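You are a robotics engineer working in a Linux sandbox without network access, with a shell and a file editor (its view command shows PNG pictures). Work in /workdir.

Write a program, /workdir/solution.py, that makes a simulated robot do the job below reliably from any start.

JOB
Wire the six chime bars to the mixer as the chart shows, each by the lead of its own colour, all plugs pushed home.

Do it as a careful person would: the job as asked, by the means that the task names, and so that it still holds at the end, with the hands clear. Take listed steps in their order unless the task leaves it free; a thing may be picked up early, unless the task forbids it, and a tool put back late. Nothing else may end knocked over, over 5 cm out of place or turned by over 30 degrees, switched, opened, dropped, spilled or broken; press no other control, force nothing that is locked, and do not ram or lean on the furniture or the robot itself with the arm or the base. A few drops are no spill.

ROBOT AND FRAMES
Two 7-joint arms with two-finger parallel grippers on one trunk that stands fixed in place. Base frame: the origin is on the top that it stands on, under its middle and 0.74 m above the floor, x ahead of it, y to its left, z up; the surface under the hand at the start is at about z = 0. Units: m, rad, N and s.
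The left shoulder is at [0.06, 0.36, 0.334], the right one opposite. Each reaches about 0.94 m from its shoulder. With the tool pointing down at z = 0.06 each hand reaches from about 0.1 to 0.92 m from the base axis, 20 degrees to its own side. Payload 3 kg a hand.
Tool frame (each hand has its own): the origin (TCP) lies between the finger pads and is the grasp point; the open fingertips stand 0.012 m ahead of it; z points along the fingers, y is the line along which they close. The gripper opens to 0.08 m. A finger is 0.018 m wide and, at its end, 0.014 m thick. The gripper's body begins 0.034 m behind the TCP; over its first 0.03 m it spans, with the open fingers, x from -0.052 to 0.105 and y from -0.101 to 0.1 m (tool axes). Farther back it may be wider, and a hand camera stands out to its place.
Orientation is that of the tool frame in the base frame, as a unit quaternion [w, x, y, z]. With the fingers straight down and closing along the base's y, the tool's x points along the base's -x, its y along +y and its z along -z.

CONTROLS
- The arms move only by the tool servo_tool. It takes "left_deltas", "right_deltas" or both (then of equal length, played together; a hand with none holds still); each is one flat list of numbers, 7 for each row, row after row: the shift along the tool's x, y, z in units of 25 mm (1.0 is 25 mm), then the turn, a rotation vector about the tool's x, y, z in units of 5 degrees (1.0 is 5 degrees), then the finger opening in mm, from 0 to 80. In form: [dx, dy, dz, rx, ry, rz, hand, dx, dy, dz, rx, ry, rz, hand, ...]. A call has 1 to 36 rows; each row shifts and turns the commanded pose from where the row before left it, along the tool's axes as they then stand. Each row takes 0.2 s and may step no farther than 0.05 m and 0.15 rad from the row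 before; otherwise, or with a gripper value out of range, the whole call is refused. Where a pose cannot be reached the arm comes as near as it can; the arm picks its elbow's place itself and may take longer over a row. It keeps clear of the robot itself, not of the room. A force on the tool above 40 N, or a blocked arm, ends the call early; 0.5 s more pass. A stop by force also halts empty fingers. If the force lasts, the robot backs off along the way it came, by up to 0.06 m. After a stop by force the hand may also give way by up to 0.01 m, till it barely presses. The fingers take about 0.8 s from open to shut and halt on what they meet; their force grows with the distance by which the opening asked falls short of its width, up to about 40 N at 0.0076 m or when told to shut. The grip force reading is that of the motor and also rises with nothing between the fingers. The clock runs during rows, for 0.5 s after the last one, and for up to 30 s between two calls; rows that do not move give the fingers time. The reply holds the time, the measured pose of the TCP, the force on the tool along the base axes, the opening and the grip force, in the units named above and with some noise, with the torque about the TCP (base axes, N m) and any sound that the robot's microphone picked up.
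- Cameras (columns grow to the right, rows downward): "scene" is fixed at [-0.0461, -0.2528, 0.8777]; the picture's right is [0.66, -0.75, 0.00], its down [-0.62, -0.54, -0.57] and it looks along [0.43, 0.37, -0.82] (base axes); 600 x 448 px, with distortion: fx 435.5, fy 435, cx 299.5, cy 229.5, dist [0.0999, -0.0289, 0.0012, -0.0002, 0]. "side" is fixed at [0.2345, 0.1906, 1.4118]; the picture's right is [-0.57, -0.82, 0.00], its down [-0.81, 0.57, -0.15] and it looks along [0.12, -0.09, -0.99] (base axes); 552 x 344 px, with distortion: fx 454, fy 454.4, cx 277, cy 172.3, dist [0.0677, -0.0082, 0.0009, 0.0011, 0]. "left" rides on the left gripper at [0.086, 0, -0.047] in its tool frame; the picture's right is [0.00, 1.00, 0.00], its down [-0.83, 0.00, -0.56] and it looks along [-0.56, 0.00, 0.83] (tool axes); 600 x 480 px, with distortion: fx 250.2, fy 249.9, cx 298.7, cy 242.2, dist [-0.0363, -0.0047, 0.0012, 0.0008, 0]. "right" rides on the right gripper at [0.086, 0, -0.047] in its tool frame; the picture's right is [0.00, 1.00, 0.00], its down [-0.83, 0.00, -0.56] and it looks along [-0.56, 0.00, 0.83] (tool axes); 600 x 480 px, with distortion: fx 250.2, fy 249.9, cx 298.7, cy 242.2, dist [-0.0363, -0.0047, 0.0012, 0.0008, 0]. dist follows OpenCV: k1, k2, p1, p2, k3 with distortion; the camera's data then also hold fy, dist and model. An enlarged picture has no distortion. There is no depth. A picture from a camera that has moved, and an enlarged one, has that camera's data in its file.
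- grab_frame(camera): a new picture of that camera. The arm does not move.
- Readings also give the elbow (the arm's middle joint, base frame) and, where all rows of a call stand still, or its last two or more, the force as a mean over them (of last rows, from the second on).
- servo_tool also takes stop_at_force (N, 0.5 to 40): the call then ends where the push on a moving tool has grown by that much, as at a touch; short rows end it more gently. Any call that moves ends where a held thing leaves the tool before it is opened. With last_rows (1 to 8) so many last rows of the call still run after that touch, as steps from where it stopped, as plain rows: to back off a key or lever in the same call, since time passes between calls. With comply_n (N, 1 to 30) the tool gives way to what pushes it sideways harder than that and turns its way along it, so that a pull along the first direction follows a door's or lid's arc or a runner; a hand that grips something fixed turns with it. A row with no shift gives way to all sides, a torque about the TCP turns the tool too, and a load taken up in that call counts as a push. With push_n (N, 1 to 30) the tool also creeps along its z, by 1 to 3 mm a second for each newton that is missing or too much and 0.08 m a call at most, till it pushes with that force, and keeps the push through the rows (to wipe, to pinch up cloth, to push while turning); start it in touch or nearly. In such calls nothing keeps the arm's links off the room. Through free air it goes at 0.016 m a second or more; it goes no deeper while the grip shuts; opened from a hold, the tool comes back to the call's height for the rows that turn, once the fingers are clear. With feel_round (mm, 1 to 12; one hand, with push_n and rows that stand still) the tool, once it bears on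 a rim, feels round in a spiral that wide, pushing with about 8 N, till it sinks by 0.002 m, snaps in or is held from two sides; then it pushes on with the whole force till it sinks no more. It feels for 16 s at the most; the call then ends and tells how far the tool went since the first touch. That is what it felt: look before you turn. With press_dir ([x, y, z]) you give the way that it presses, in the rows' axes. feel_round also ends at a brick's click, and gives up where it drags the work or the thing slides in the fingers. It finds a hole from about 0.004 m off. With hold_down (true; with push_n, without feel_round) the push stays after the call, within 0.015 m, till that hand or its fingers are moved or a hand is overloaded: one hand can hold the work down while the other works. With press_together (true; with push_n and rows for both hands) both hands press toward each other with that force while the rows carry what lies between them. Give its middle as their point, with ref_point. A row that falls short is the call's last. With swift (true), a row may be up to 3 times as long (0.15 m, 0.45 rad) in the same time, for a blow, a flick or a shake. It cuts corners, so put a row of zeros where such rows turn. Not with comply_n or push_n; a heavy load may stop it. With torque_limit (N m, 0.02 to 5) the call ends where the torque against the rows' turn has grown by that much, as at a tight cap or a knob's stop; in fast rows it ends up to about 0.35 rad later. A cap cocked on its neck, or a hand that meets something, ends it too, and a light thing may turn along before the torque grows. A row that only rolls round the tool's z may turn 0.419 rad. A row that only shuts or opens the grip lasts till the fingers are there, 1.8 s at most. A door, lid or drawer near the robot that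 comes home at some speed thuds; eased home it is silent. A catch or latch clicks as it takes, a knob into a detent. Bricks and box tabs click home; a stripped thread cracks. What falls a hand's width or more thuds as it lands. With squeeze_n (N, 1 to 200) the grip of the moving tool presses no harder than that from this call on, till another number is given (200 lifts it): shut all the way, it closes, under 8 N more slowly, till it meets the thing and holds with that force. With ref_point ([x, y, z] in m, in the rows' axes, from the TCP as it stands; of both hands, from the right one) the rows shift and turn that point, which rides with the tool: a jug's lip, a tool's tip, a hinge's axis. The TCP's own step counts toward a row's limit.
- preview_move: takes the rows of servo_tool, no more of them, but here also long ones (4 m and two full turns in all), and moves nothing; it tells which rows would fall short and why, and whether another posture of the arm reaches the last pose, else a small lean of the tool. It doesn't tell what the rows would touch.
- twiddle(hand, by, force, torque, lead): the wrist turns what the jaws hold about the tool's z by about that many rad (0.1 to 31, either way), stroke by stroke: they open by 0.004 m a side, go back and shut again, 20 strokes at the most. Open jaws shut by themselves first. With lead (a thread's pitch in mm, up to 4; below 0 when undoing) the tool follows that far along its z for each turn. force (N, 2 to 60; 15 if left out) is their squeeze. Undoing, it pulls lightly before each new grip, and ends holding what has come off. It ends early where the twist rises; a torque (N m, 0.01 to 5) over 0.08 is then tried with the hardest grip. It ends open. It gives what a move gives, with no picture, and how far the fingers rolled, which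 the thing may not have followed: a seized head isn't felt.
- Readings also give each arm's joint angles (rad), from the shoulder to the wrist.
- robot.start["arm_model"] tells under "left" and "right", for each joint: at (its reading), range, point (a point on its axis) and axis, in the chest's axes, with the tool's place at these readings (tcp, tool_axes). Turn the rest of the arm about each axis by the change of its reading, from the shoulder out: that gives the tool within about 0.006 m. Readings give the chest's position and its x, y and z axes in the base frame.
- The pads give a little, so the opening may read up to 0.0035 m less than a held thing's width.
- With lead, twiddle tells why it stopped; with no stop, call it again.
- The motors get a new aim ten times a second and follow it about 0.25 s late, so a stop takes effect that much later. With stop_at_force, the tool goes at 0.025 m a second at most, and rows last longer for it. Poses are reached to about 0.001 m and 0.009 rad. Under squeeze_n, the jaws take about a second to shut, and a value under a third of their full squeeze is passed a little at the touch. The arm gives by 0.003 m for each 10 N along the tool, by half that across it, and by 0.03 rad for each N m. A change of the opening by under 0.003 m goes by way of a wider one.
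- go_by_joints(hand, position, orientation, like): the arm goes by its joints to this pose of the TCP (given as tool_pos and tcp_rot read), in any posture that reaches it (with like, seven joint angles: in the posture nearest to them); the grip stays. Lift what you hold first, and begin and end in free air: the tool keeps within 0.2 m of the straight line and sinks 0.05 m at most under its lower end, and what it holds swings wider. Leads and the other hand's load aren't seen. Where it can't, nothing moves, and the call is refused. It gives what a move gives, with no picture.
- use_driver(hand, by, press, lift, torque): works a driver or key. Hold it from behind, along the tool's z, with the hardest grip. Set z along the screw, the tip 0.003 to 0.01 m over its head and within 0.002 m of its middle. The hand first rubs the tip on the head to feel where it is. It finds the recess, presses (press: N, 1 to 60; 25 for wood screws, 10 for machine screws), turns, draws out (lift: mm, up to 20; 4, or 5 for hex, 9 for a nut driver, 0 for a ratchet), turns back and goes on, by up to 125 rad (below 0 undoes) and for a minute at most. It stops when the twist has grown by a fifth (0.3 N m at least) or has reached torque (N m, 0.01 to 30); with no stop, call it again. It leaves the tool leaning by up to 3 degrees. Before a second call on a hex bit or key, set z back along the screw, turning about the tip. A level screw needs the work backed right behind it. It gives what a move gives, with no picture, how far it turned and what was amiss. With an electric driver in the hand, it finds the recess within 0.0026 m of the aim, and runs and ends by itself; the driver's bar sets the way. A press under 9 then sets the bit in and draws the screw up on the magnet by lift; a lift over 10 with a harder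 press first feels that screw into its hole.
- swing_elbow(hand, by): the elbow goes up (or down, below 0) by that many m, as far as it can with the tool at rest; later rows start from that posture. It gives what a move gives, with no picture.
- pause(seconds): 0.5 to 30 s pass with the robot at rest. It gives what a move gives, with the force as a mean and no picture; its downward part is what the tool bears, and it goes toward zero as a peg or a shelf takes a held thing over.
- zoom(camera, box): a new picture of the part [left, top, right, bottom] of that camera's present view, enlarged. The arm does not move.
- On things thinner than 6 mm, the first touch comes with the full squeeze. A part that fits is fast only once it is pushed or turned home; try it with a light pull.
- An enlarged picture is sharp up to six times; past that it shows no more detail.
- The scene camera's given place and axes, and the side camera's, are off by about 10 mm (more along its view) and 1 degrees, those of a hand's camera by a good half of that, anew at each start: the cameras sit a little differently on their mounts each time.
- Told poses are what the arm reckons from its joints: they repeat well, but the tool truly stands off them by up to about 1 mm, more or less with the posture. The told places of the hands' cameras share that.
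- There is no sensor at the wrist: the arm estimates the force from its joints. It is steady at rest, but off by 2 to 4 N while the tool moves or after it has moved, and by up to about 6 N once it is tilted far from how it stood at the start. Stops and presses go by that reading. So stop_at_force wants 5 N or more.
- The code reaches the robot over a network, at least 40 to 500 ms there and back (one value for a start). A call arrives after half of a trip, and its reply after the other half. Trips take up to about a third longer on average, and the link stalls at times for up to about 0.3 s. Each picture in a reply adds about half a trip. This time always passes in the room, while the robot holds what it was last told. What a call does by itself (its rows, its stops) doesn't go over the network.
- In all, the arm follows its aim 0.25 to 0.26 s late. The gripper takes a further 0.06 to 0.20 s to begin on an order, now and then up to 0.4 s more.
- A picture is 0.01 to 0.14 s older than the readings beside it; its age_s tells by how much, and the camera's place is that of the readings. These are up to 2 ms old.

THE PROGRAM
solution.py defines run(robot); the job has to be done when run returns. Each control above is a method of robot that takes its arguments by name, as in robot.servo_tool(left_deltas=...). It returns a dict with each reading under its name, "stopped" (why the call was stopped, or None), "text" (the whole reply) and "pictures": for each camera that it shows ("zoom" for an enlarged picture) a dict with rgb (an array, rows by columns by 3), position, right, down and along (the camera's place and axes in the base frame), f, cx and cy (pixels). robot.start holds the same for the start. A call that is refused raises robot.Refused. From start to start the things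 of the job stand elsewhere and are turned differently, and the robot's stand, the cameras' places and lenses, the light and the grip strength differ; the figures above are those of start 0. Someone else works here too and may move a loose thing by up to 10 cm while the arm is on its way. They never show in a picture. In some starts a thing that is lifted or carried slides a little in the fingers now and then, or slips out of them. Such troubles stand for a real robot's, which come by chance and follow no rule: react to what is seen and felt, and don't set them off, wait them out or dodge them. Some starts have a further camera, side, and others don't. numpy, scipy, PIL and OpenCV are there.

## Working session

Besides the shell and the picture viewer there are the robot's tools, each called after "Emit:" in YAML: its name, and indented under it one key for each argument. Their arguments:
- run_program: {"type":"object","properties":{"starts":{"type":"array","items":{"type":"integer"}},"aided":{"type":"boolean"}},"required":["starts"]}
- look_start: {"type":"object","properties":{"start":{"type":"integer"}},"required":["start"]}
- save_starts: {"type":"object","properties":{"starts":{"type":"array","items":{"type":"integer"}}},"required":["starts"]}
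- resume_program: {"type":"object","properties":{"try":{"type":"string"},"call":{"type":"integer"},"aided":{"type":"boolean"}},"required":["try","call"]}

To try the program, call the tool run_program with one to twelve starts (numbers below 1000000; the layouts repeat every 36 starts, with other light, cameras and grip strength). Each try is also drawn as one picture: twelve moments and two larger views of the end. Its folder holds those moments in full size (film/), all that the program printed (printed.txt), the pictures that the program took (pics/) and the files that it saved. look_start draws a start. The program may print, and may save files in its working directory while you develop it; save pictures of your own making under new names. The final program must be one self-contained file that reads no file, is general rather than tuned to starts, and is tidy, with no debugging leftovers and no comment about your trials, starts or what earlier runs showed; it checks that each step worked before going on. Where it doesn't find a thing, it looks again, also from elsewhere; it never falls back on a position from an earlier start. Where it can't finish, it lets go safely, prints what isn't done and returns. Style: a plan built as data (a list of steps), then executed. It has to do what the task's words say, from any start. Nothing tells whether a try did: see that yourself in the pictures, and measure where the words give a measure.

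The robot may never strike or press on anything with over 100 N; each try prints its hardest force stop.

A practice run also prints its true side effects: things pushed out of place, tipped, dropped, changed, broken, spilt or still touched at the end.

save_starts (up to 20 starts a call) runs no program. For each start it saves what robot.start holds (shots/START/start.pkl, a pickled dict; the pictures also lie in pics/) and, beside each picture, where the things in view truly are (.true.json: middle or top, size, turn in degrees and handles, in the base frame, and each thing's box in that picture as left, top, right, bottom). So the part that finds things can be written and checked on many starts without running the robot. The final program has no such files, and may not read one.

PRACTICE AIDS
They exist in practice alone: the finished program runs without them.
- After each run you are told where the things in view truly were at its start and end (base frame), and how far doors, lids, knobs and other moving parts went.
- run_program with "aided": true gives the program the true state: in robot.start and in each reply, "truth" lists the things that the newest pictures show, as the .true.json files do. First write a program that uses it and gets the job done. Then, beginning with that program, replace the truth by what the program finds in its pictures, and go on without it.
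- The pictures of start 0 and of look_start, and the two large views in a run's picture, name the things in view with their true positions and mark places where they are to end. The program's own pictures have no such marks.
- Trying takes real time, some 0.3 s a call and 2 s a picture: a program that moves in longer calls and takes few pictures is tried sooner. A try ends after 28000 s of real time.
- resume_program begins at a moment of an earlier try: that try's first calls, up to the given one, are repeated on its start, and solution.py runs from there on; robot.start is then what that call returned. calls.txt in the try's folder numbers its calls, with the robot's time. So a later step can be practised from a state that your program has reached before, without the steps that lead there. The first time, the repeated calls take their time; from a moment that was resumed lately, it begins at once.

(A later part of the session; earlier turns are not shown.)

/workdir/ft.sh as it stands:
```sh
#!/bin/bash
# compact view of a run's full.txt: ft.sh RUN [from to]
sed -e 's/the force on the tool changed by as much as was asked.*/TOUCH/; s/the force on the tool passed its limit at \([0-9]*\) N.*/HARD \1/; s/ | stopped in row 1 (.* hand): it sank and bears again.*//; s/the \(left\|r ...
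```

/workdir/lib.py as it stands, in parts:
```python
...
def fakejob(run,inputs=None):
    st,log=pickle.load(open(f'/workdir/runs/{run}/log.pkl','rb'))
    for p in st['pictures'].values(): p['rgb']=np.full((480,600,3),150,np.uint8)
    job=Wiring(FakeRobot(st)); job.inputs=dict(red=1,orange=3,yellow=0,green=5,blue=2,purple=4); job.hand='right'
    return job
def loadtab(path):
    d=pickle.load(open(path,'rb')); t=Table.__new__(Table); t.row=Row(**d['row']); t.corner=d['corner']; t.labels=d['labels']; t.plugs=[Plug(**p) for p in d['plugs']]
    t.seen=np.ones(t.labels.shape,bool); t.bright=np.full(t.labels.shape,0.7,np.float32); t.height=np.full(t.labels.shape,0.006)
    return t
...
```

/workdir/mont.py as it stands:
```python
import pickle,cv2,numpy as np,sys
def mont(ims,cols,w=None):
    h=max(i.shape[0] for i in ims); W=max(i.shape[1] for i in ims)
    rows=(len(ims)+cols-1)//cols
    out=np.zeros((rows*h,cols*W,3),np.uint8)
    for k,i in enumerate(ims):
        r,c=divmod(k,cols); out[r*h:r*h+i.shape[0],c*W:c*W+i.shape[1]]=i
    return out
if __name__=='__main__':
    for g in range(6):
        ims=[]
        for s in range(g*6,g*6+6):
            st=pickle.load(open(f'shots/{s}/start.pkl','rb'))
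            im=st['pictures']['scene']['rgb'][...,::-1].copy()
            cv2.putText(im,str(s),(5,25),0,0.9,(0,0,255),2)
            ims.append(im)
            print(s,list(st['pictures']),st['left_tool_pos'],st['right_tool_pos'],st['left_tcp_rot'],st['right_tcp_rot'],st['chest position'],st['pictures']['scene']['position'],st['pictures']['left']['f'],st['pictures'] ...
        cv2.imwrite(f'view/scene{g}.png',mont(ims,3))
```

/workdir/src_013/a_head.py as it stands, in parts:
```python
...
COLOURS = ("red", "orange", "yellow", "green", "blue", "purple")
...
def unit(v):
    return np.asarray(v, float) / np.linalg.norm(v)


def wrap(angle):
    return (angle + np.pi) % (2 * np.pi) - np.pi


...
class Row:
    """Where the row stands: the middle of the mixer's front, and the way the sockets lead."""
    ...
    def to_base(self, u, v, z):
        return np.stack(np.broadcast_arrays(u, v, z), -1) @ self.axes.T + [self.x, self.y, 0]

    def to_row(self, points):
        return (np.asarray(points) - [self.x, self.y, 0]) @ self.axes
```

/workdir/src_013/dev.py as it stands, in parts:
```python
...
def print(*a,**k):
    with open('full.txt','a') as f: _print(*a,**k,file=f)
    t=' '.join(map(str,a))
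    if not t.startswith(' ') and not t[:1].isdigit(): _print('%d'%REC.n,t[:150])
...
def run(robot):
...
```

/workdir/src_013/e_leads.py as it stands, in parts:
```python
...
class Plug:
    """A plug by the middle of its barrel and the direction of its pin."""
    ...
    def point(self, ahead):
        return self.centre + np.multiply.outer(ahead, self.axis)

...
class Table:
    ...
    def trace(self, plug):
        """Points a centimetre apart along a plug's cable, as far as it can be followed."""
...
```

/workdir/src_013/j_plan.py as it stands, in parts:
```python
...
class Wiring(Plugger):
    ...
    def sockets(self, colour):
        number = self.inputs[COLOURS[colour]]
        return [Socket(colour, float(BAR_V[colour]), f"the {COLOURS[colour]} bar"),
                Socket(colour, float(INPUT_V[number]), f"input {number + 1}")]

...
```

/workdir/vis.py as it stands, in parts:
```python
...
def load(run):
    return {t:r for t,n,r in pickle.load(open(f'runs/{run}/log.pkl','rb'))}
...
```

View /workdir/view/a.png

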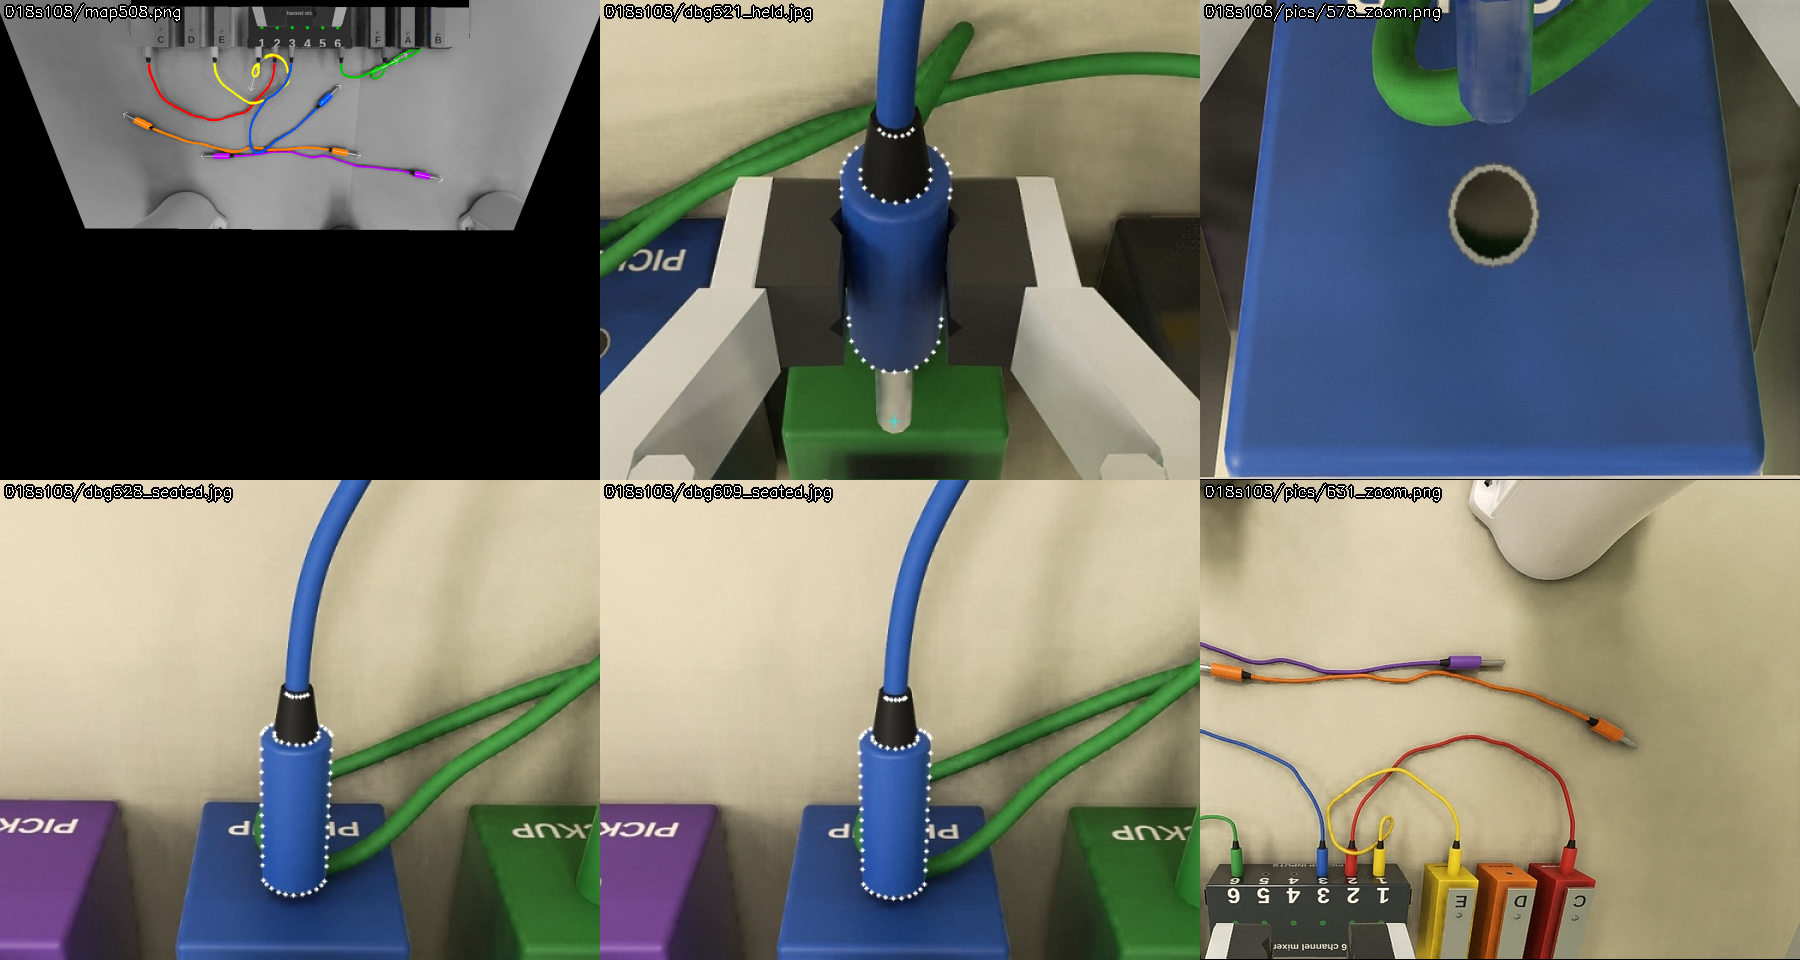

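```bash
cd /workdir && ./ft.sh 018_start108 0 510 | grep "t=\|^wire\|^rake" | cut -c1-130; ls runs/018_start108/map* | xargs -n1 basename | tr '\n' ' '
```

```text
38 t=46 rake right purple [-209  175    7] at [-185  171    6] pitch -0.00 cost 0.0 [-22   0]
49 t=64 rake right orange [-162 -104    7] at [-140 -100    6] pitch -0.00 cost 0.0 [-79   0]
59 t=81 rake right green [-154 -290    7] at [-129 -286    6] pitch -0.00 cost 0.0 [-63   0]
70 t=103 rake right blue [-94 184   7] at [-72 180   6] pitch -0.00 cost 0.0 [-85   0]
80 t=120 rake right purple [-224  175    7] at [-202  149    6] pitch -0.00 cost 0.9 [-26   0]
90 t=134 rake right blue [-171  173    7] at [-144  170    6] pitch -0.00 cost 0.0 [-50   0]
100 t=149 rake right blue [ -78 -260    7] at [ -55 -256    6] pitch -0.00 cost 0.0 [-102    0]
110 t=167 rake left yellow [-74 321   7] at [-52 317   6] pitch -0.00 cost 0.0 [-80   0]
122 t=190 rake left yellow [ -66 -136    7] at [ -43 -132    6] pitch -0.00 cost 0.0 [-89   0]
132 t=207 rake left green [-42 146   7] at [-17 142   8] pitch 0.25 cost 0.2 [-73   0]
142 t=228 rake right blue [-211  175    7] at [-186  149    6] pitch -0.00 cost 0.9 [-22   0]
153 t=246 rake right green [-101  157    7] at [-78 153   6] pitch -0.00 cost 0.0 [-18   0]
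163 t=259 rake right green [-109  159    7] at [-87 155   9] pitch -0.35 cost 0.3 [-36   0]
173 t=276 rake right red [-25 355   7] at [-11 277   6] pitch -0.60 cost 3.9 [-55   0]
184 t=296 rake left red [-73 354   7] at [-51 350   6] pitch -0.00 cost 0.0 [-43   0]
195 t=316 rake left red [-18 -96   7] at [-10 -48   5] pitch -0.50 cost 4.5 [-55   0]
206 t=334 rake left red [-76 -95   7] at [-54 -91   6] pitch -0.00 cost 0.0 [-43   0]
231 t=367 plug the red bar left red [-115  350    7] at [-113  345    2] pitch -0.00 cost 0.0 [0 0]
257 t=413 rake left red [-96 -67   7] at [-73 -63   6] pitch -0.00 cost 0.0 [-27   0]
267 t=428 plug input 2 left red [-114  -65    7] at [-114  -60    4] pitch -0.00 cost 1.0 [0 0]
292 t=469 plug input 1 left yellow [-144 -131    7] at [-143 -127    4] pitch -0.00 cost 1.0 [0 0]
wire the yellow lead: the fingers didn't get down beside the yellow plug
308 t=491 plug input 1 right yellow [-143 -130    7] at [-142 -125    4] pitch -0.00 cost 1.0 [0 0]
335 t=546 plug the yellow bar left yellow [-124  311    7] at [-126  306    4] pitch -0.00 cost 1.0 [0 0]
361 t=601 drag left green [-129  -53    7] at [-129   30    1] pitch -0.00 cost 2.1 [   0 -220]
378 t=634 plug input 6 right green [-138  -18    7] at [-137  -23    2] pitch -0.00 cost 0.0 [0 0]
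404 t=676 drag left green [-249 -301    7] at [-240 -279    1] pitch -0.00 cost 0.6 [29  8]
422 t=705 plug the green bar left green [-255 -292    7] at [-251 -289    2] pitch -0.00 cost 0.0 [0 0]
447 t=755 drag left blue [-183   94    7] at [-198   80    1] pitch -0.00 cost 1.0 [ 45 -78]
465 t=786 plug input 3 right blue [-207  121    7] at [-203  118    2] pitch -0.00 cost 0.4 [0 0]
491 t=832 drag right blue [-132  -68    7] at [-101 -122    1] pitch -0.00 cost 2.5 [-120  208]
508 t=864 plug the blue bar right blue [-117  -58    7] at [-123  -52    2] pitch -0.00 cost 0.5 [0 0]
map038.png map049.png map059.png map070.png map080.png map090.png map100.png map110.png map122.png map132.png map142.png map153.png map163.png map173.png map184.png map195.png map206.png map231.png map257.png map267.png map292.png map308.png map335.png map361.png map378.png map404.png map422.png map447.png map465.png map491.png map508.png map819.png map845.png map863.png map880.png map897.png map923.png map948.png 
```

```bash
cd /workdir && ./ft.sh 018_start120 0 950 | grep "t=\|^wire\|^rake\|HARD" | cut -c1-130
```

```text
38 t=48 rake left green [-176 -172    7] at [-152 -168    6] pitch -0.00 cost 0.0 [-46   0]
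48 t=64 rake left purple [-133 -297    7] at [-111 -293    6] pitch -0.00 cost 0.0 [-62   0]
58 t=82 rake left blue [-111  279    7] at [-88 275   6] pitch -0.00 cost 0.0 [-32   0]
69 t=101 rake left blue [-110 -181    7] at [ -87 -177    6] pitch -0.00 cost 0.0 [-61   0]
79 t=117 rake left yellow [ -66 -248    7] at [ -44 -244    6] pitch -0.00 cost 0.0 [-80   0]
89 t=135 rake left red [-30 -97   7] at [ -9 -84  11] pitch -0.60 cost 1.0 [-91   0]
99 t=154 rake right yellow [-21 210   7] at [ -9 196  11] pitch -0.60 cost 3.0 [-87   0]
118 t=184 plug the yellow bar right yellow [-111  217    7] at [-110  212    4] pitch -0.00 cost 1.0 [0 0]
wire the yellow lead: the fingers didn't get down beside the yellow plug
134 t=206 plug the yellow bar left yellow [-111  217    7] at [-110  212    4] pitch -0.00 cost 1.0 [0 0]
wire the yellow lead: the fingers didn't get down beside the yellow plug
151 t=236 rake left yellow [-113  216    7] at [-85 203   6] pitch -0.00 cost 0.4 [-42   0]
162 t=258 plug the yellow bar left yellow [-130  222    7] at [-129  217    4] pitch -0.00 cost 1.0 [0 0]
wire the yellow lead: the fingers didn't get down beside the yellow plug
178 t=282 plug the yellow bar right yellow [-130  222    7] at [-129  217    4] pitch -0.00 cost 1.0 [0 0]
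204 t=333 drag right yellow [-137 -180    7] at [-120  -22    1] pitch -0.00 cost 7.1 [-8 29]
wire the yellow lead: the fingers didn't get the yellow cable
218 t=355 drag right yellow [-134 -174    7] at [-115   -3    1] pitch -0.00 cost 7.6 [-20  35]
235 t=381 drag right yellow [-122  167   13] at [-122  167    1] pitch -0.00 cost 3.7 [-83 -72]
252 t=407 drag right yellow [-127 -150    7] at [-146   70    1] pitch -0.00 cost 8.0 [-21  21]
wire the yellow lead: the fingers didn't get the yellow cable
266 t=432 drag right yellow [-95 183  13] at [-95 183   1] pitch -0.00 cost 4.1 [-93 -76]
wire the yellow lead: the fingers didn't get the yellow cable
288 t=467 plug input 2 left red [-120 -108    7] at [-121 -103    4] pitch -0.00 cost 1.9 [0 0]
321 t=521 drag right red [-169  391    7] at [-158  244    1] pitch -0.00 cost 7.3 [ 0 40]
wire the red lead: the fingers didn't get the red cable
345 t=562 drag right red [-174  393    7] at [-157  227    1] pitch -0.00 cost 8.0 [ 0 50]
wire the red lead: the fingers didn't get the red cable
369 t=603 drag right red [-163  382    7] at [-170  256    1] pitch -0.00 cost 2.5 [ 8 29]
396 t=646 drag right red [-175  412    7] at [-163  257    1] pitch -0.00 cost 5.3 [ 0 30]
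wire the red lead: the fingers didn't get the red cable
420 t=686 drag right red [-174  412    7] at [-170  237    1] pitch -0.00 cost 5.2 [-8 29]
447 t=728 plug the red bar left red [-171  410    7] at [-172  405    2] pitch -0.00 cost 0.0 [0 0]
473 t=783 plug the blue bar left blue [-136 -143    7] at [-136 -138    4] pitch -0.00 cost 1.1 [0 0]
wire the blue lead: the plug was held back on its way
499 t=830 plug the blue bar left blue [-131 -157    7] at [-135 -154    2] pitch -0.00 cost 0.0 [0 0]
524 t=873 plug input 3 right blue [-150  150    7] at [-149  145    4] pitch -0.00 cost 1.0 [0 0]
wire the blue lead: the plug was held back on its way
547 t=912 plug input 3 right blue [-154  141    7] at [-151  132    4] pitch -0.00 cost 1.5 [0 0]
wire the blue lead: the plug was held back on its way
569 t=947 plug input 3 left blue [-156  148    7] at [-156  147    4] pitch -0.00 cost 1.5 [0 0]
595 t=1000 plug the purple bar left purple [-194 -293    7] at [-193 -288    2] pitch -0.00 cost 0.0 [0 0]
620 t=1052 plug input 5 right purple [-233   36    7] at [-233   31    4] pitch -0.00 cost 1.0 [0 0]
646 t=1098 plug the green bar left green [-209 -177    7] at [-208 -172    2] pitch -0.00 cost 0.0 [0 0]
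672 t=1148 plug input 6 right green [-241  169    7] at [-240  165    2] pitch -0.00 cost 0.0 [0 0]
698 t=1207 drag right orange [-224   21    7] at [-258   33    1] pitch -0.00 cost 0.6 [ 35 -61]
715 t=1236 plug the orange bar left orange [-226   26    7] at [-226   21    2] pitch -0.00 cost 0.0 [0 0]
741 t=1298 plug input 4 left orange [-241 -103    7] at [-240  -98    2] pitch -0.00 cost 0.0 [0 0]
794 t=1369 plug input 1 left yellow [ -46 -186    7] at [ -51 -187    4] pitch 0.24 cost 1.0 [0 0]
  # 805 1384.6 row 2 : HARD 54
wire the yellow lead: the plug was held back on its way
816 t=1398 plug input 1 left yellow [ -51 -199    7] at [ -63 -196    2] pitch -0.00 cost 1.1 [0 0]
wire the yellow lead: the fingers didn't get down beside the yellow plug
832 t=1418 plug input 1 right yellow [ -50 -198    7] at [ -63 -196    3] pitch 0.12 cost 1.5 [0 0]
wire the yellow lead: no room for the fingers at the yellow plug
wire the yellow lead: there is no way to get at the yellow lead
851 t=1443 rake left yellow [ -51 -198    7] at [ -43 -183    5] pitch -0.50 cost 3.3 [-12   0]
wire the yellow lead: there is no way to get at the yellow lead
wire the yellow lead: there is no way to get at the yellow lead
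wire the yellow lead: there is no way to get at the yellow lead
903 t=1503 rake left yellow [ -51 -199    7] at [ -40 -184    6] pitch -0.60 cost 3.4 [-14   0]
wire the yellow lead: the left hand didn't get down to the table
wire the yellow lead: there is no way to get at the yellow lead
wire the yellow lead: there is no way to get at the yellow lead
wire the yellow lead: there is no way to get at the yellow lead
wire the yellow lead: there is no way to get at the yellow lead
```

```bash
cd /workdir && cat > dc.py <<'EOF'
import sys,glob,cv2,numpy as np
# cropped maps: dc.py COLS RUN n n n ...
cols=int(sys.argv[1]); ims=[]; run=None
for a in sys.argv[2:]:
    if '_' in a: run=a; continue
    im=cv2.imread(f'/workdir/runs/{run}/map{int(a):03d}.png')[70:450,200:1160]; w=1800//cols
    im=cv2.resize(im,(w,int(im.shape[0]*w/im.shape[1])),interpolation=cv2.INTER_AREA); t=run.replace('_start','s')+' '+a
    cv2.putText(im,t,(4,im.shape[0]-6),0,0.5,(0,0,0),3); cv2.putText(im,t,(4,im.shape[0]-6),0,0.5,(255,255,255),1); ims.append(im)
while len(ims)%cols: ims.append(0*ims[0])
cv2.imwrite('/workdir/view/a.png',np.vstack([np.hstack(ims[i:i+cols]) for i in range(0,len(ims),cols)]))
EOF
python3 dc.py 3 018_start108 38 231 308 335 361 378 404 422 447 018_start120 38 118 204 288 473 524 595 794 851
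```

```text
(no output)
```

View /workdir/view/a.png

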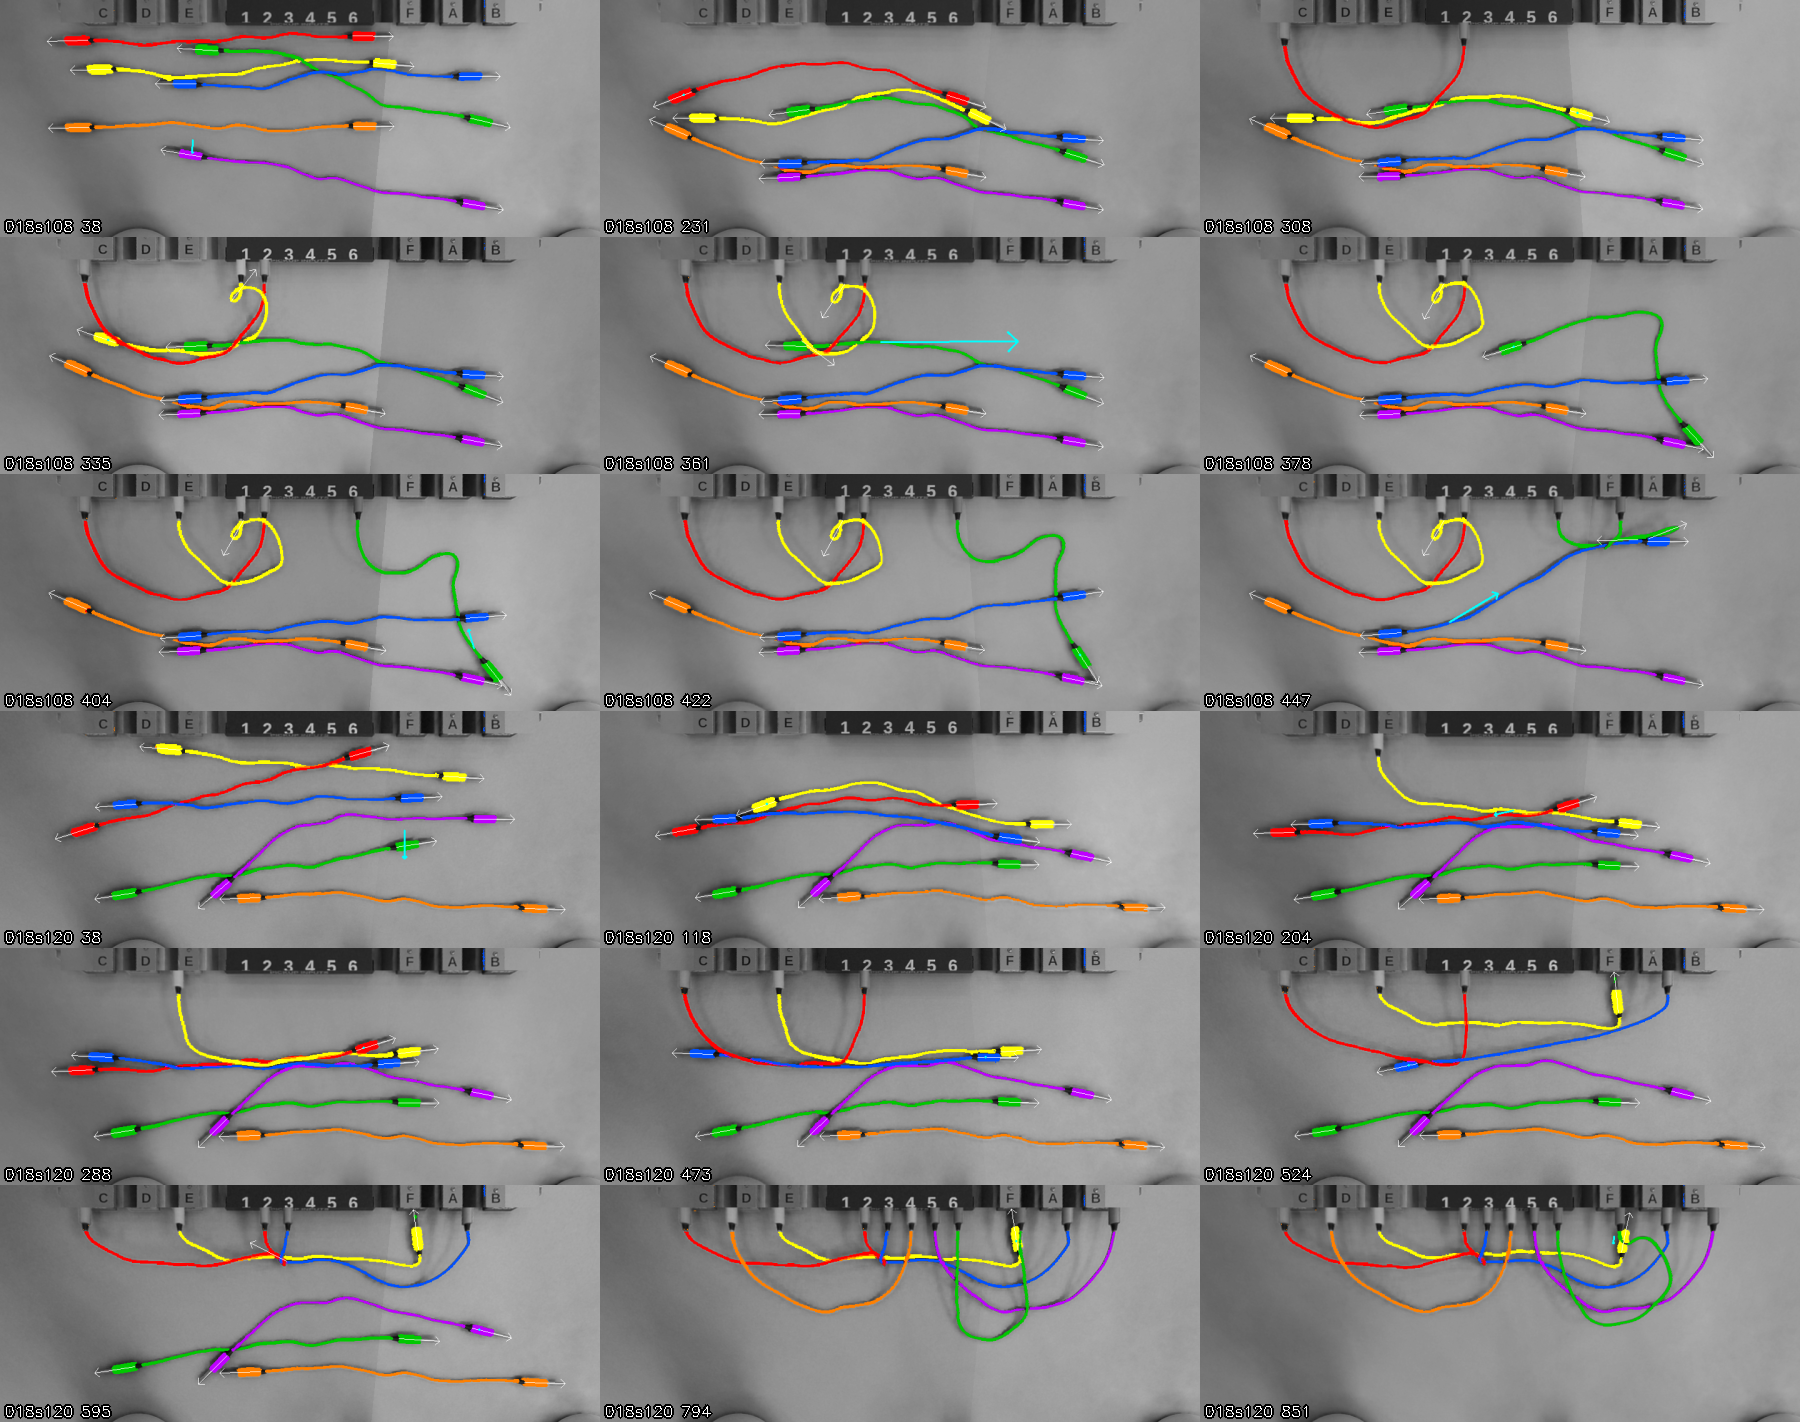

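```bash
cd /workdir && for s in 111 134; do echo == $s; ./ft.sh 018_start$s 0 1100 | grep "t=\|^wire\|^rake\|HARD\|^The" | sed 's/ t=[0-9]*//; s/pitch -\?0.00//; s/wire the [a-z]* lead: /   ! /' | cut -c1-100; done
```

```text
== 111
38 rake left green [-178   98    7] at [-156   94    6]  cost 0.0 [-39   0]
48 rake right green [-164 -361    7] at [-142 -381    6]  cost 1.0 [-50   0]
60 rake left red [-147 -262    7] at [-125 -236    8] pitch -0.20 cost 1.1 [-43   0]
71 rake left red [-143  199    7] at [-121  195    8] pitch -0.20 cost 0.2 [-49   0]
81 rake left blue [-107 -242    7] at [ -86 -228    9] pitch -0.35 cost 0.8 [-46   0]
91 rake left blue [-107  217    7] at [-86 213   9] pitch -0.35 cost 0.3 [-47   0]
101 rake left yellow [-71 196   7] at [-48 192   6]  cost 0.0 [-50   0]
111 rake right yellow [ -51 -261    7] at [ -29 -257    7] pitch 0.13 cost 0.1 [-67   0]
130 plug the yellow bar right yellow [-116  188    7] at [-113  180    2]  cost 0.5 [0 0]
155 plug input 1 right yellow [-109 -197    7] at [-110 -192    2]  cost 0.0 [0 0]
180 plug input 3 right blue [-150  216    7] at [-149  211    2]  cost 0.0 [0 0]
205 plug the blue bar right blue [-139 -316    7] at [-140 -311    2]  cost 0.0 [0 0]
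   ! the right hand didn't get over the blue plug
217 plug the blue bar right blue [-138 -316    7] at [-140 -311    2]  cost 0.0 [0 0]
   ! the right hand didn't get over the blue plug
229 drag left blue [-131 -343    7] at [-172 -203    1]  cost 3.9 [  8 -29]
247 plug the blue bar right blue [-129 -342    7] at [-130 -337    2]  cost 0.0 [0 0]
280 plug the red bar right red [-191  196    7] at [-189  191    4]  cost 1.0 [0 0]
306 plug input 2 left red [-173  -51    7] at [-173  -46    4]  cost 1.0 [0 0]
332 drag left green [-246  105    7] at [-197   12    1]  cost 1.1 [-58  15]
   ! the fingers didn't get the green cable
346 drag left green [-194   21    7] at [-193   -7    1]  cost 1.8 [ 21 -77]
363 plug input 6 right green [-193   21    7] at [-192   16    2]  cost 0.0 [0 0]
389 plug the green bar right green [-242 -435    7] at [-241 -430    2]  cost 0.0 [0 0]
   ! the right hand didn't get over the green plug
401 plug the green bar right green [-242 -435    7] at [-241 -430    2]  cost 0.0 [0 0]
426 plug input 5 right purple [-201  300    7] at [-201  295    2]  cost 0.0 [0 0]
451 drag left purple [-251  -50   13] at [-251  -50    1]  cost 1.9 [35 20]
469 drag left purple [-117  -40   13] at [-117  -40    1]  cost 3.8 [-89  13]
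486 drag left purple [-273    6   13] at [-273    6    1]  cost 1.4 [ 62 -32]
503 drag left purple [-225  -72    7] at [-261  -84    1]  cost 8.3 [148 149]
520 drag left purple [-230   32    7] at [-154    8    1]  cost 1.6 [-113  113]
537 rake left purple [-49 -60   7] at [-53 -20   2] pitch 0.13 cost 2.9 [-41   0]
   ! the purple lead is still not wired
550 drag left purple [-250   72    7] at [-257  108    1]  cost 3.2 [49 50]
567 drag left purple [-235   48    7] at [-240  118    1]  cost 2.5 [ 28 -28]
584 drag left purple [-226   25    7] at [-217   93    1]  cost 2.5 [ 15 -26]
601 drag left purple [-236   56    7] at [-206   70    1]  cost 2.5 [-8 29]
618 drag right purple [-226   29    7] at [-218   97    1]  cost 2.4 [ 15 -26]
636 drag right purple [-237   60    7] at [-214   77    1]  cost 2.4 [-8 29]
  # 642 1142.4 row 10 : HARD 40
654 drag left purple [-232   34    7] at [-225  102    1]  cost 2.4 [ 15 -26]
   ! the purple lead is still not wired
674 drag left purple [-243   67    7] at [-215   81    1]  cost 2.5 [-8 29]
691 drag right purple [-229   33    7] at [-225  108    1]  cost 2.5 [ 20 -35]
709 drag right purple [-241   63    7] at [-213   77    1]  cost 2.5 [-8 29]
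726 drag right purple [-231   42    7] at [-194  143    1]  cost 3.2 [ 30 -52]
  # 731 1281.3 row 10 : HARD 40
743 drag right purple [-231   75    7] at [-125  158    1]  cost 4.2 [30  0]
760 drag right purple [-207  100    7] at [-106  161    1]  cost 4.7 [40  0]
777 plug the purple bar right purple [-215  108    7] at [-211  110    2]  cost 0.0 [0 0]
803 plug the orange bar right orange [-292  235    7] at [-292  230    2]  cost 0.0 [0 0]
828 plug input 4 left orange [-258  -93    7] at [-257  -88    2]  cost 0.0 [0 0]
The plug has come out of input 5.
893 plug input 5 right purple [-137  -79    7] at [-132  -79    4]  cost 2.0 [0 0]
   ! no room for the fingers at the purple plug
911 plug input 5 left purple [-138  -83    7] at [-133  -83    4]  cost 2.0 [0 0]
   ! no room for the fingers at the purple plug
930 drag left purple [-196  -64    7] at [-81 -89   1]  cost 4.6 [-58  15]
   ! the fingers didn't get the purple cable
948 drag right purple [-186  -27    7] at [-80 -88   1]  cost 4.7 [-50  49]
   ! the fingers didn't get the purple cable
967 drag right purple [-87 -86  13] at [-87 -86   1]  cost 4.4 [-51 -31]
   ! the fingers didn't get the purple cable
985 rake right purple [-137  -76    7] at [-82 -76   6]  cost 0.0 [-69   0]
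996 plug input 5 left purple [-200  -65    7] at [-195  -65    2]  cost 0.0 [0 0]
== 134
41 rake left purple [-205 -200    7] at [-183 -174    6]  cost 0.9 [-27   0]
51 rake left purple [-194  261    7] at [-172  257    6]  cost 0.0 [-38   0]
63 rake left green [-181  155    7] at [-158  151    6]  cost 0.0 [-27   0]
73 rake left green [-173 -304    7] at [-154 -278    6]  cost 1.6 [-31   0]
83 rake left red [-145  225    7] at [-123  221    6]  cost 0.0 [-37   0]
93 rake left red [-141 -233    7] at [-119 -229    6]  cost 0.0 [-41   0]
103 rake left blue [ -97 -145    7] at [ -75 -141    6]  cost 0.0 [-60   0]
113 rake left yellow [-97 343   7] at [-74 339   6]  cost 0.0 [-60   0]
123 rake left yellow [ -40 -104    7] at [ -17 -100    9] pitch -0.35 cost 0.3 [-83   0]
133 rake right blue [-25 308   7] at [-10 284  11] pitch -0.50 cost 2.1 [-91   0]
152 plug input 1 left yellow [-114 -102    7] at [-113  -98    2]  cost 0.4 [0 0]
178 plug the yellow bar right yellow [-160  329    7] at [-159  324    2]  cost 0.0 [0 0]
204 plug the blue bar right blue [-130 -137    7] at [-129 -132    2]  cost 0.0 [0 0]
229 rake right blue [-91 149   7] at [-77 101   1]  cost 2.8 [-24   0]
240 rake right blue [-95 150   7] at [-73 157   8] pitch -0.20 cost 0.6 [-29   0]
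250 plug input 3 right blue [-107  144    7] at [-107  139    4]  cost 2.0 [0 0]
283 plug the red bar right red [-177  223    7] at [-176  218    2]  cost 0.5 [0 0]
309 plug input 2 right red [-171  -81    7] at [-172  -76    4]  cost 1.0 [0 0]
342 plug the green bar left green [-203 -303    7] at [-202 -299    2]  cost 0.0 [0 0]
   ! the left hand didn't get over the green plug
356 plug the green bar left green [-203 -303    7] at [-202 -298    2]  cost 0.0 [0 0]
   ! the left hand didn't get over the green plug
369 plug input 6 right green [-201  155    7] at [-200  150    4]  cost 1.0 [0 0]
395 drag left green [-210 -305    7] at [-193 -123    1]  cost 6.2 [23 87]
413 drag left green [-223 -302    7] at [-220 -103    1]  cost 6.6 [ 0 30]
430 drag left green [-244 -277    7] at [-193  -73    1]  cost 7.8 [10 39]
447 drag left green [-243 -118    7] at [-233  -80    1]  cost 8.0 [134 134]
465 plug the green bar left green [-241  -63    7] at [-239  -59    4]  cost 1.0 [0 0]
490 plug input 5 right purple [-226  262    7] at [-225  257    2]  cost 0.0 [0 0]
516 drag left purple [-227  -66   13] at [-227  -66    1]  cost 5.2 [16 37]
534 drag left purple [-170   -7   13] at [-170   -7    1]  cost 2.9 [-36 -17]
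551 drag left purple [-155  -17   13] at [-155  -17    1]  cost 3.2 [-49  -8]
568 drag left purple [-75 -50  13] at [-75 -50   1]  cost 4.3 [-118   21]
   ! the fingers didn't get the purple cable
582 drag left purple [-247  -67   13] at [-247  -67    1]  cost 4.9 [34 37]
   ! the fingers didn't get the purple cable
596 drag right purple [-172   -9   13] at [-172   -9    1]  cost 2.9 [-36 -16]
614 drag right purple [-156  -20   13] at [-156  -20    1]  cost 3.2 [-50  -6]
631 drag right purple [-65 -52  13] at [-65 -52   1]  cost 4.4 [-118   21]
   ! the fingers didn't get the purple cable
645 drag right purple [-78 -50  13] at [-78 -50   1]  cost 4.3 [-118   21]
   ! the fingers didn't get the purple cable
659 drag right purple [-110  -39   13] at [-110  -39    1]  cost 6.9 [-99  13]
   ! the fingers didn't get the purple cable
673 drag right purple [-98 -44  13] at [-98 -44   1]  cost 7.1 [-109   17]
   ! the fingers didn't get the purple cable
687 plug the orange bar right orange [-307  304    7] at [-306  299    2]  cost 0.0 [0 0]
712 plug input 4 left orange [-266  -98    7] at [-265  -94    4]  cost 1.0 [0 0]
775 drag left purple [-246  -20    7] at [-276 -118    1]  cost 2.6 [ 62 232]
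793 plug the purple bar right purple [-230  -21    7] at [-230  -16    2]  cost 0.0 [0 0]
```

```bash
cd /workdir && python3 dc.py 3 018_start111 38 130 451 503 550 636 777 803 893 018_start134 41 152 395 516 568 775
```

```text
(no output)
```

View /workdir/view/a.png

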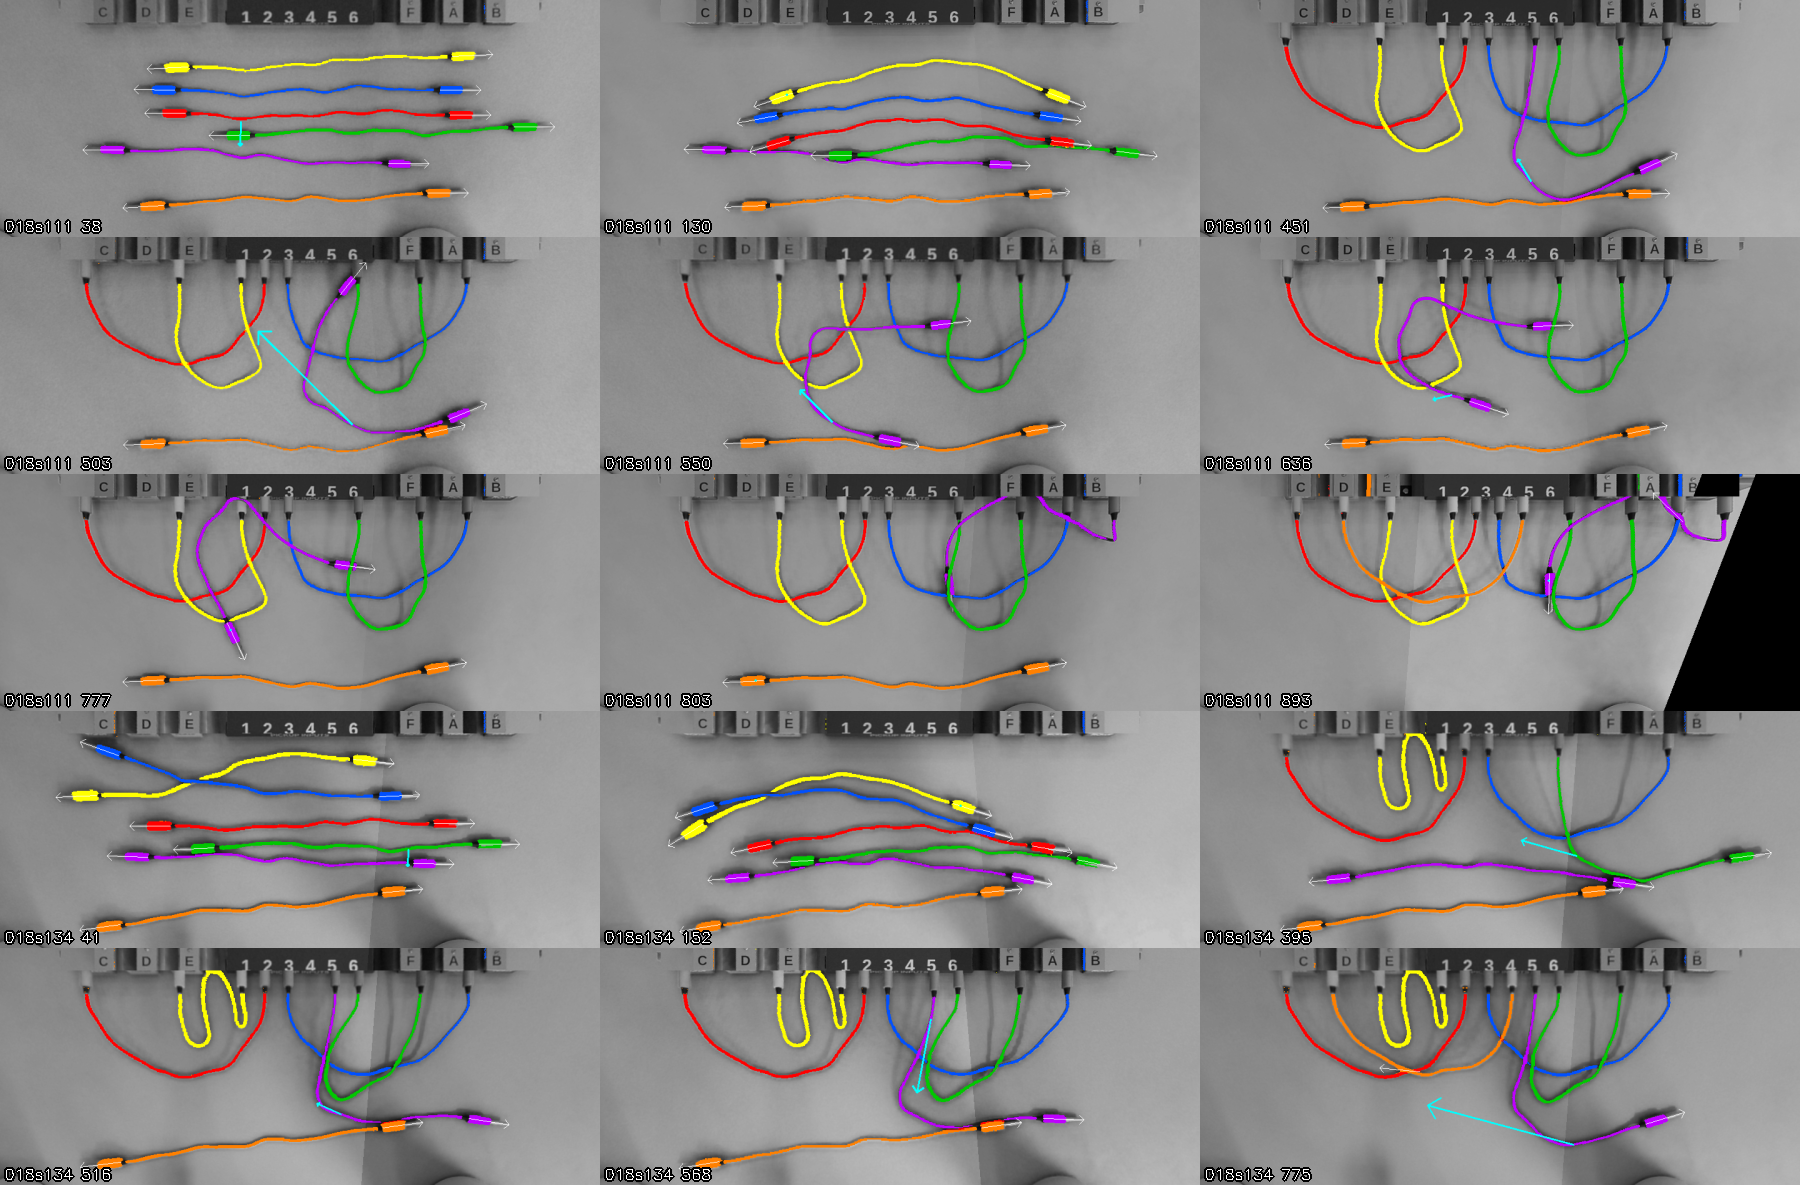

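```bash
cd /workdir && cat > exp/data1.py <<'EOF'
from lib import *
import re
cases=[]
for run in sorted(glob.glob('runs/01[38]_*')):
    L=[l for l in open(run+'/full.txt').read().split('\n') if re.match(r'\d+ t=',l) or l.startswith('wire the')]
    job=fakejob(run[5:])
    for a,b in zip(L,L[1:]):
        m=re.match(r'(\d+) t=\d+ plug (the \w+ bar|input \d) (\w+) (\w+) \[([^\]]*)\]',a); m2=re.match(r'(\d+) t=',b)
        if not m or not m2: continue
        c=COLOURS.index(m[4]); t=loadtab(f'{run}/tab{int(m[1]):03d}.pkl'); t2=loadtab(f'{run}/tab{int(m2[1]):03d}.pkl')
        ps=[p for p in t.plugs if p.colour==c and p.centre[2]<0.03]; qs=[p for p in t2.plugs if p.colour==c and p.centre[2]<0.03]
        if len(ps)!=2 or len(qs)!=1: continue
        at=np.array(m[5].split(),float)/1000
        ps.sort(key=lambda p:np.linalg.norm(t.row.to_row(p.centre)-at))
        if np.linalg.norm(ps[0].centre-ps[1].centre)<0.1: continue
        s=job.sockets(c)[int('input' in m[2])]
        cases.append(dict(run=run[5:],n=int(m[1]),row=t.row.__dict__,A=ps[0].__dict__,B=ps[1].__dict__,after=qs[0].__dict__,v=s.v,c=c,fromB=t.trace(ps[1]),fromA=t.trace(ps[0])))
pickle.dump(cases,open('cases.pkl','wb')); print(len(cases))
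print(np.percentile([len(c['fromB']) for c in cases],[2,10,25,50,90]))
EOF
./py exp/data1.py
cat > exp/fit1.py <<'EOF'
from lib import *
cases=pickle.load(open('cases.pkl','rb'))
def chain(c,link):
    A,B=Plug(**c['A']),Plug(**c['B'])
    pts=np.r_[[B.centre],c['fromB'],[A.point(-0.027)]][::-1]*[1,1,0]
    s=np.r_[0,np.cumsum(np.linalg.norm(np.diff(pts,axis=0),axis=1))]
    n=int(round(s[-1]/link)); t=np.linspace(0,s[-1],n+1)
    return np.stack([np.interp(t,s,pts[:,k]) for k in range(3)],1)
def predict(c,link,push,tail,bend):
    row=Row(**c['row']); L=chain(c,link); ln=np.linalg.norm(np.diff(L,axis=0),axis=1)
    across=c['v'] if abs(c['v'])<0.12 else c['v']-0.07*np.sign(c['v'])
    way=[L[0].copy(),row.to_base(-0.1-tail,across,0),row.to_base(-0.1-tail,c['v'],0),row.to_base(-0.044-tail,c['v'],0)]
    for a,b in zip(way,way[1:]):
        for f in np.linspace(0,1,2+int(np.linalg.norm(b-a)/0.01))[1:]:
            L[0]=a+f*(b-a)
            for k,l in enumerate(ln):
                d=L[k+1]-L[k]
                if k and bend: d=d+bend*np.linalg.norm(d)*unit(L[k]-L[k-1])*0.01/l
                n=np.linalg.norm(L[k+1]-L[k])
                L[k+1]=L[k]+unit(d)*(l if n>l or push else n)
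    return L[-1],np.arctan2(*(L[-1]-L[-2])[1::-1])
if __name__=='__main__':
  moved=np.array([np.linalg.norm((c['after']['centre']-c['B']['centre'])[:2]) for c in cases]); print('moved',np.percentile(moved,[25,50,75,90]).round(3))
  for link,push,tail,bend in [(0.03,0,0,0),(0.03,1,0,0),(0.06,1,0,0),(0.09,1,0,0),(0.15,1,0,0),(0.06,1,0.02,0),(0.06,1,-0.02,0),(0.06,1,-0.04,0),(0.09,1,-0.02,0),(0.06,1,0,0.1)]:
    e=[];y=[]
    for c in cases:
        p,yaw=predict(c,link,push,tail,bend); q=Plug(**c['after']); e.append(np.linalg.norm((p-q.centre)[:2])); y.append(abs(wrap(yaw-q.yaw)))
    print(link,push,tail,bend,np.percentile(e,[50,75,90]).round(3),np.percentile(y,[50,90]).round(2))
EOF
./py exp/fit1.py
```

```text
140
[ 7.12 36.   36.   36.   36.  ]
moved [0.023 0.068 0.153 0.219]
0.03 0 0 0 [0.024 0.04  0.1  ] [0.17 0.53]
0.03 1 0 0 [0.025 0.038 0.086] [0.17 0.52]
0.06 1 0 0 [0.028 0.04  0.054] [0.17 0.52]
0.09 1 0 0 [0.027 0.038 0.058] [0.16 0.51]
0.15 1 0 0 [0.032 0.044 0.067] [0.18 0.51]
0.06 1 0.02 0 [0.03  0.039 0.052] [0.17 0.52]
0.06 1 -0.02 0 [0.025 0.041 0.065] [0.17 0.51]
0.06 1 -0.04 0 [0.024 0.042 0.078] [0.16 0.5 ]
0.09 1 -0.02 0 [0.026 0.038 0.056] [0.16 0.49]
0.06 1 0 0.1 [0.027 0.045 0.065] [0.16 0.52]
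```

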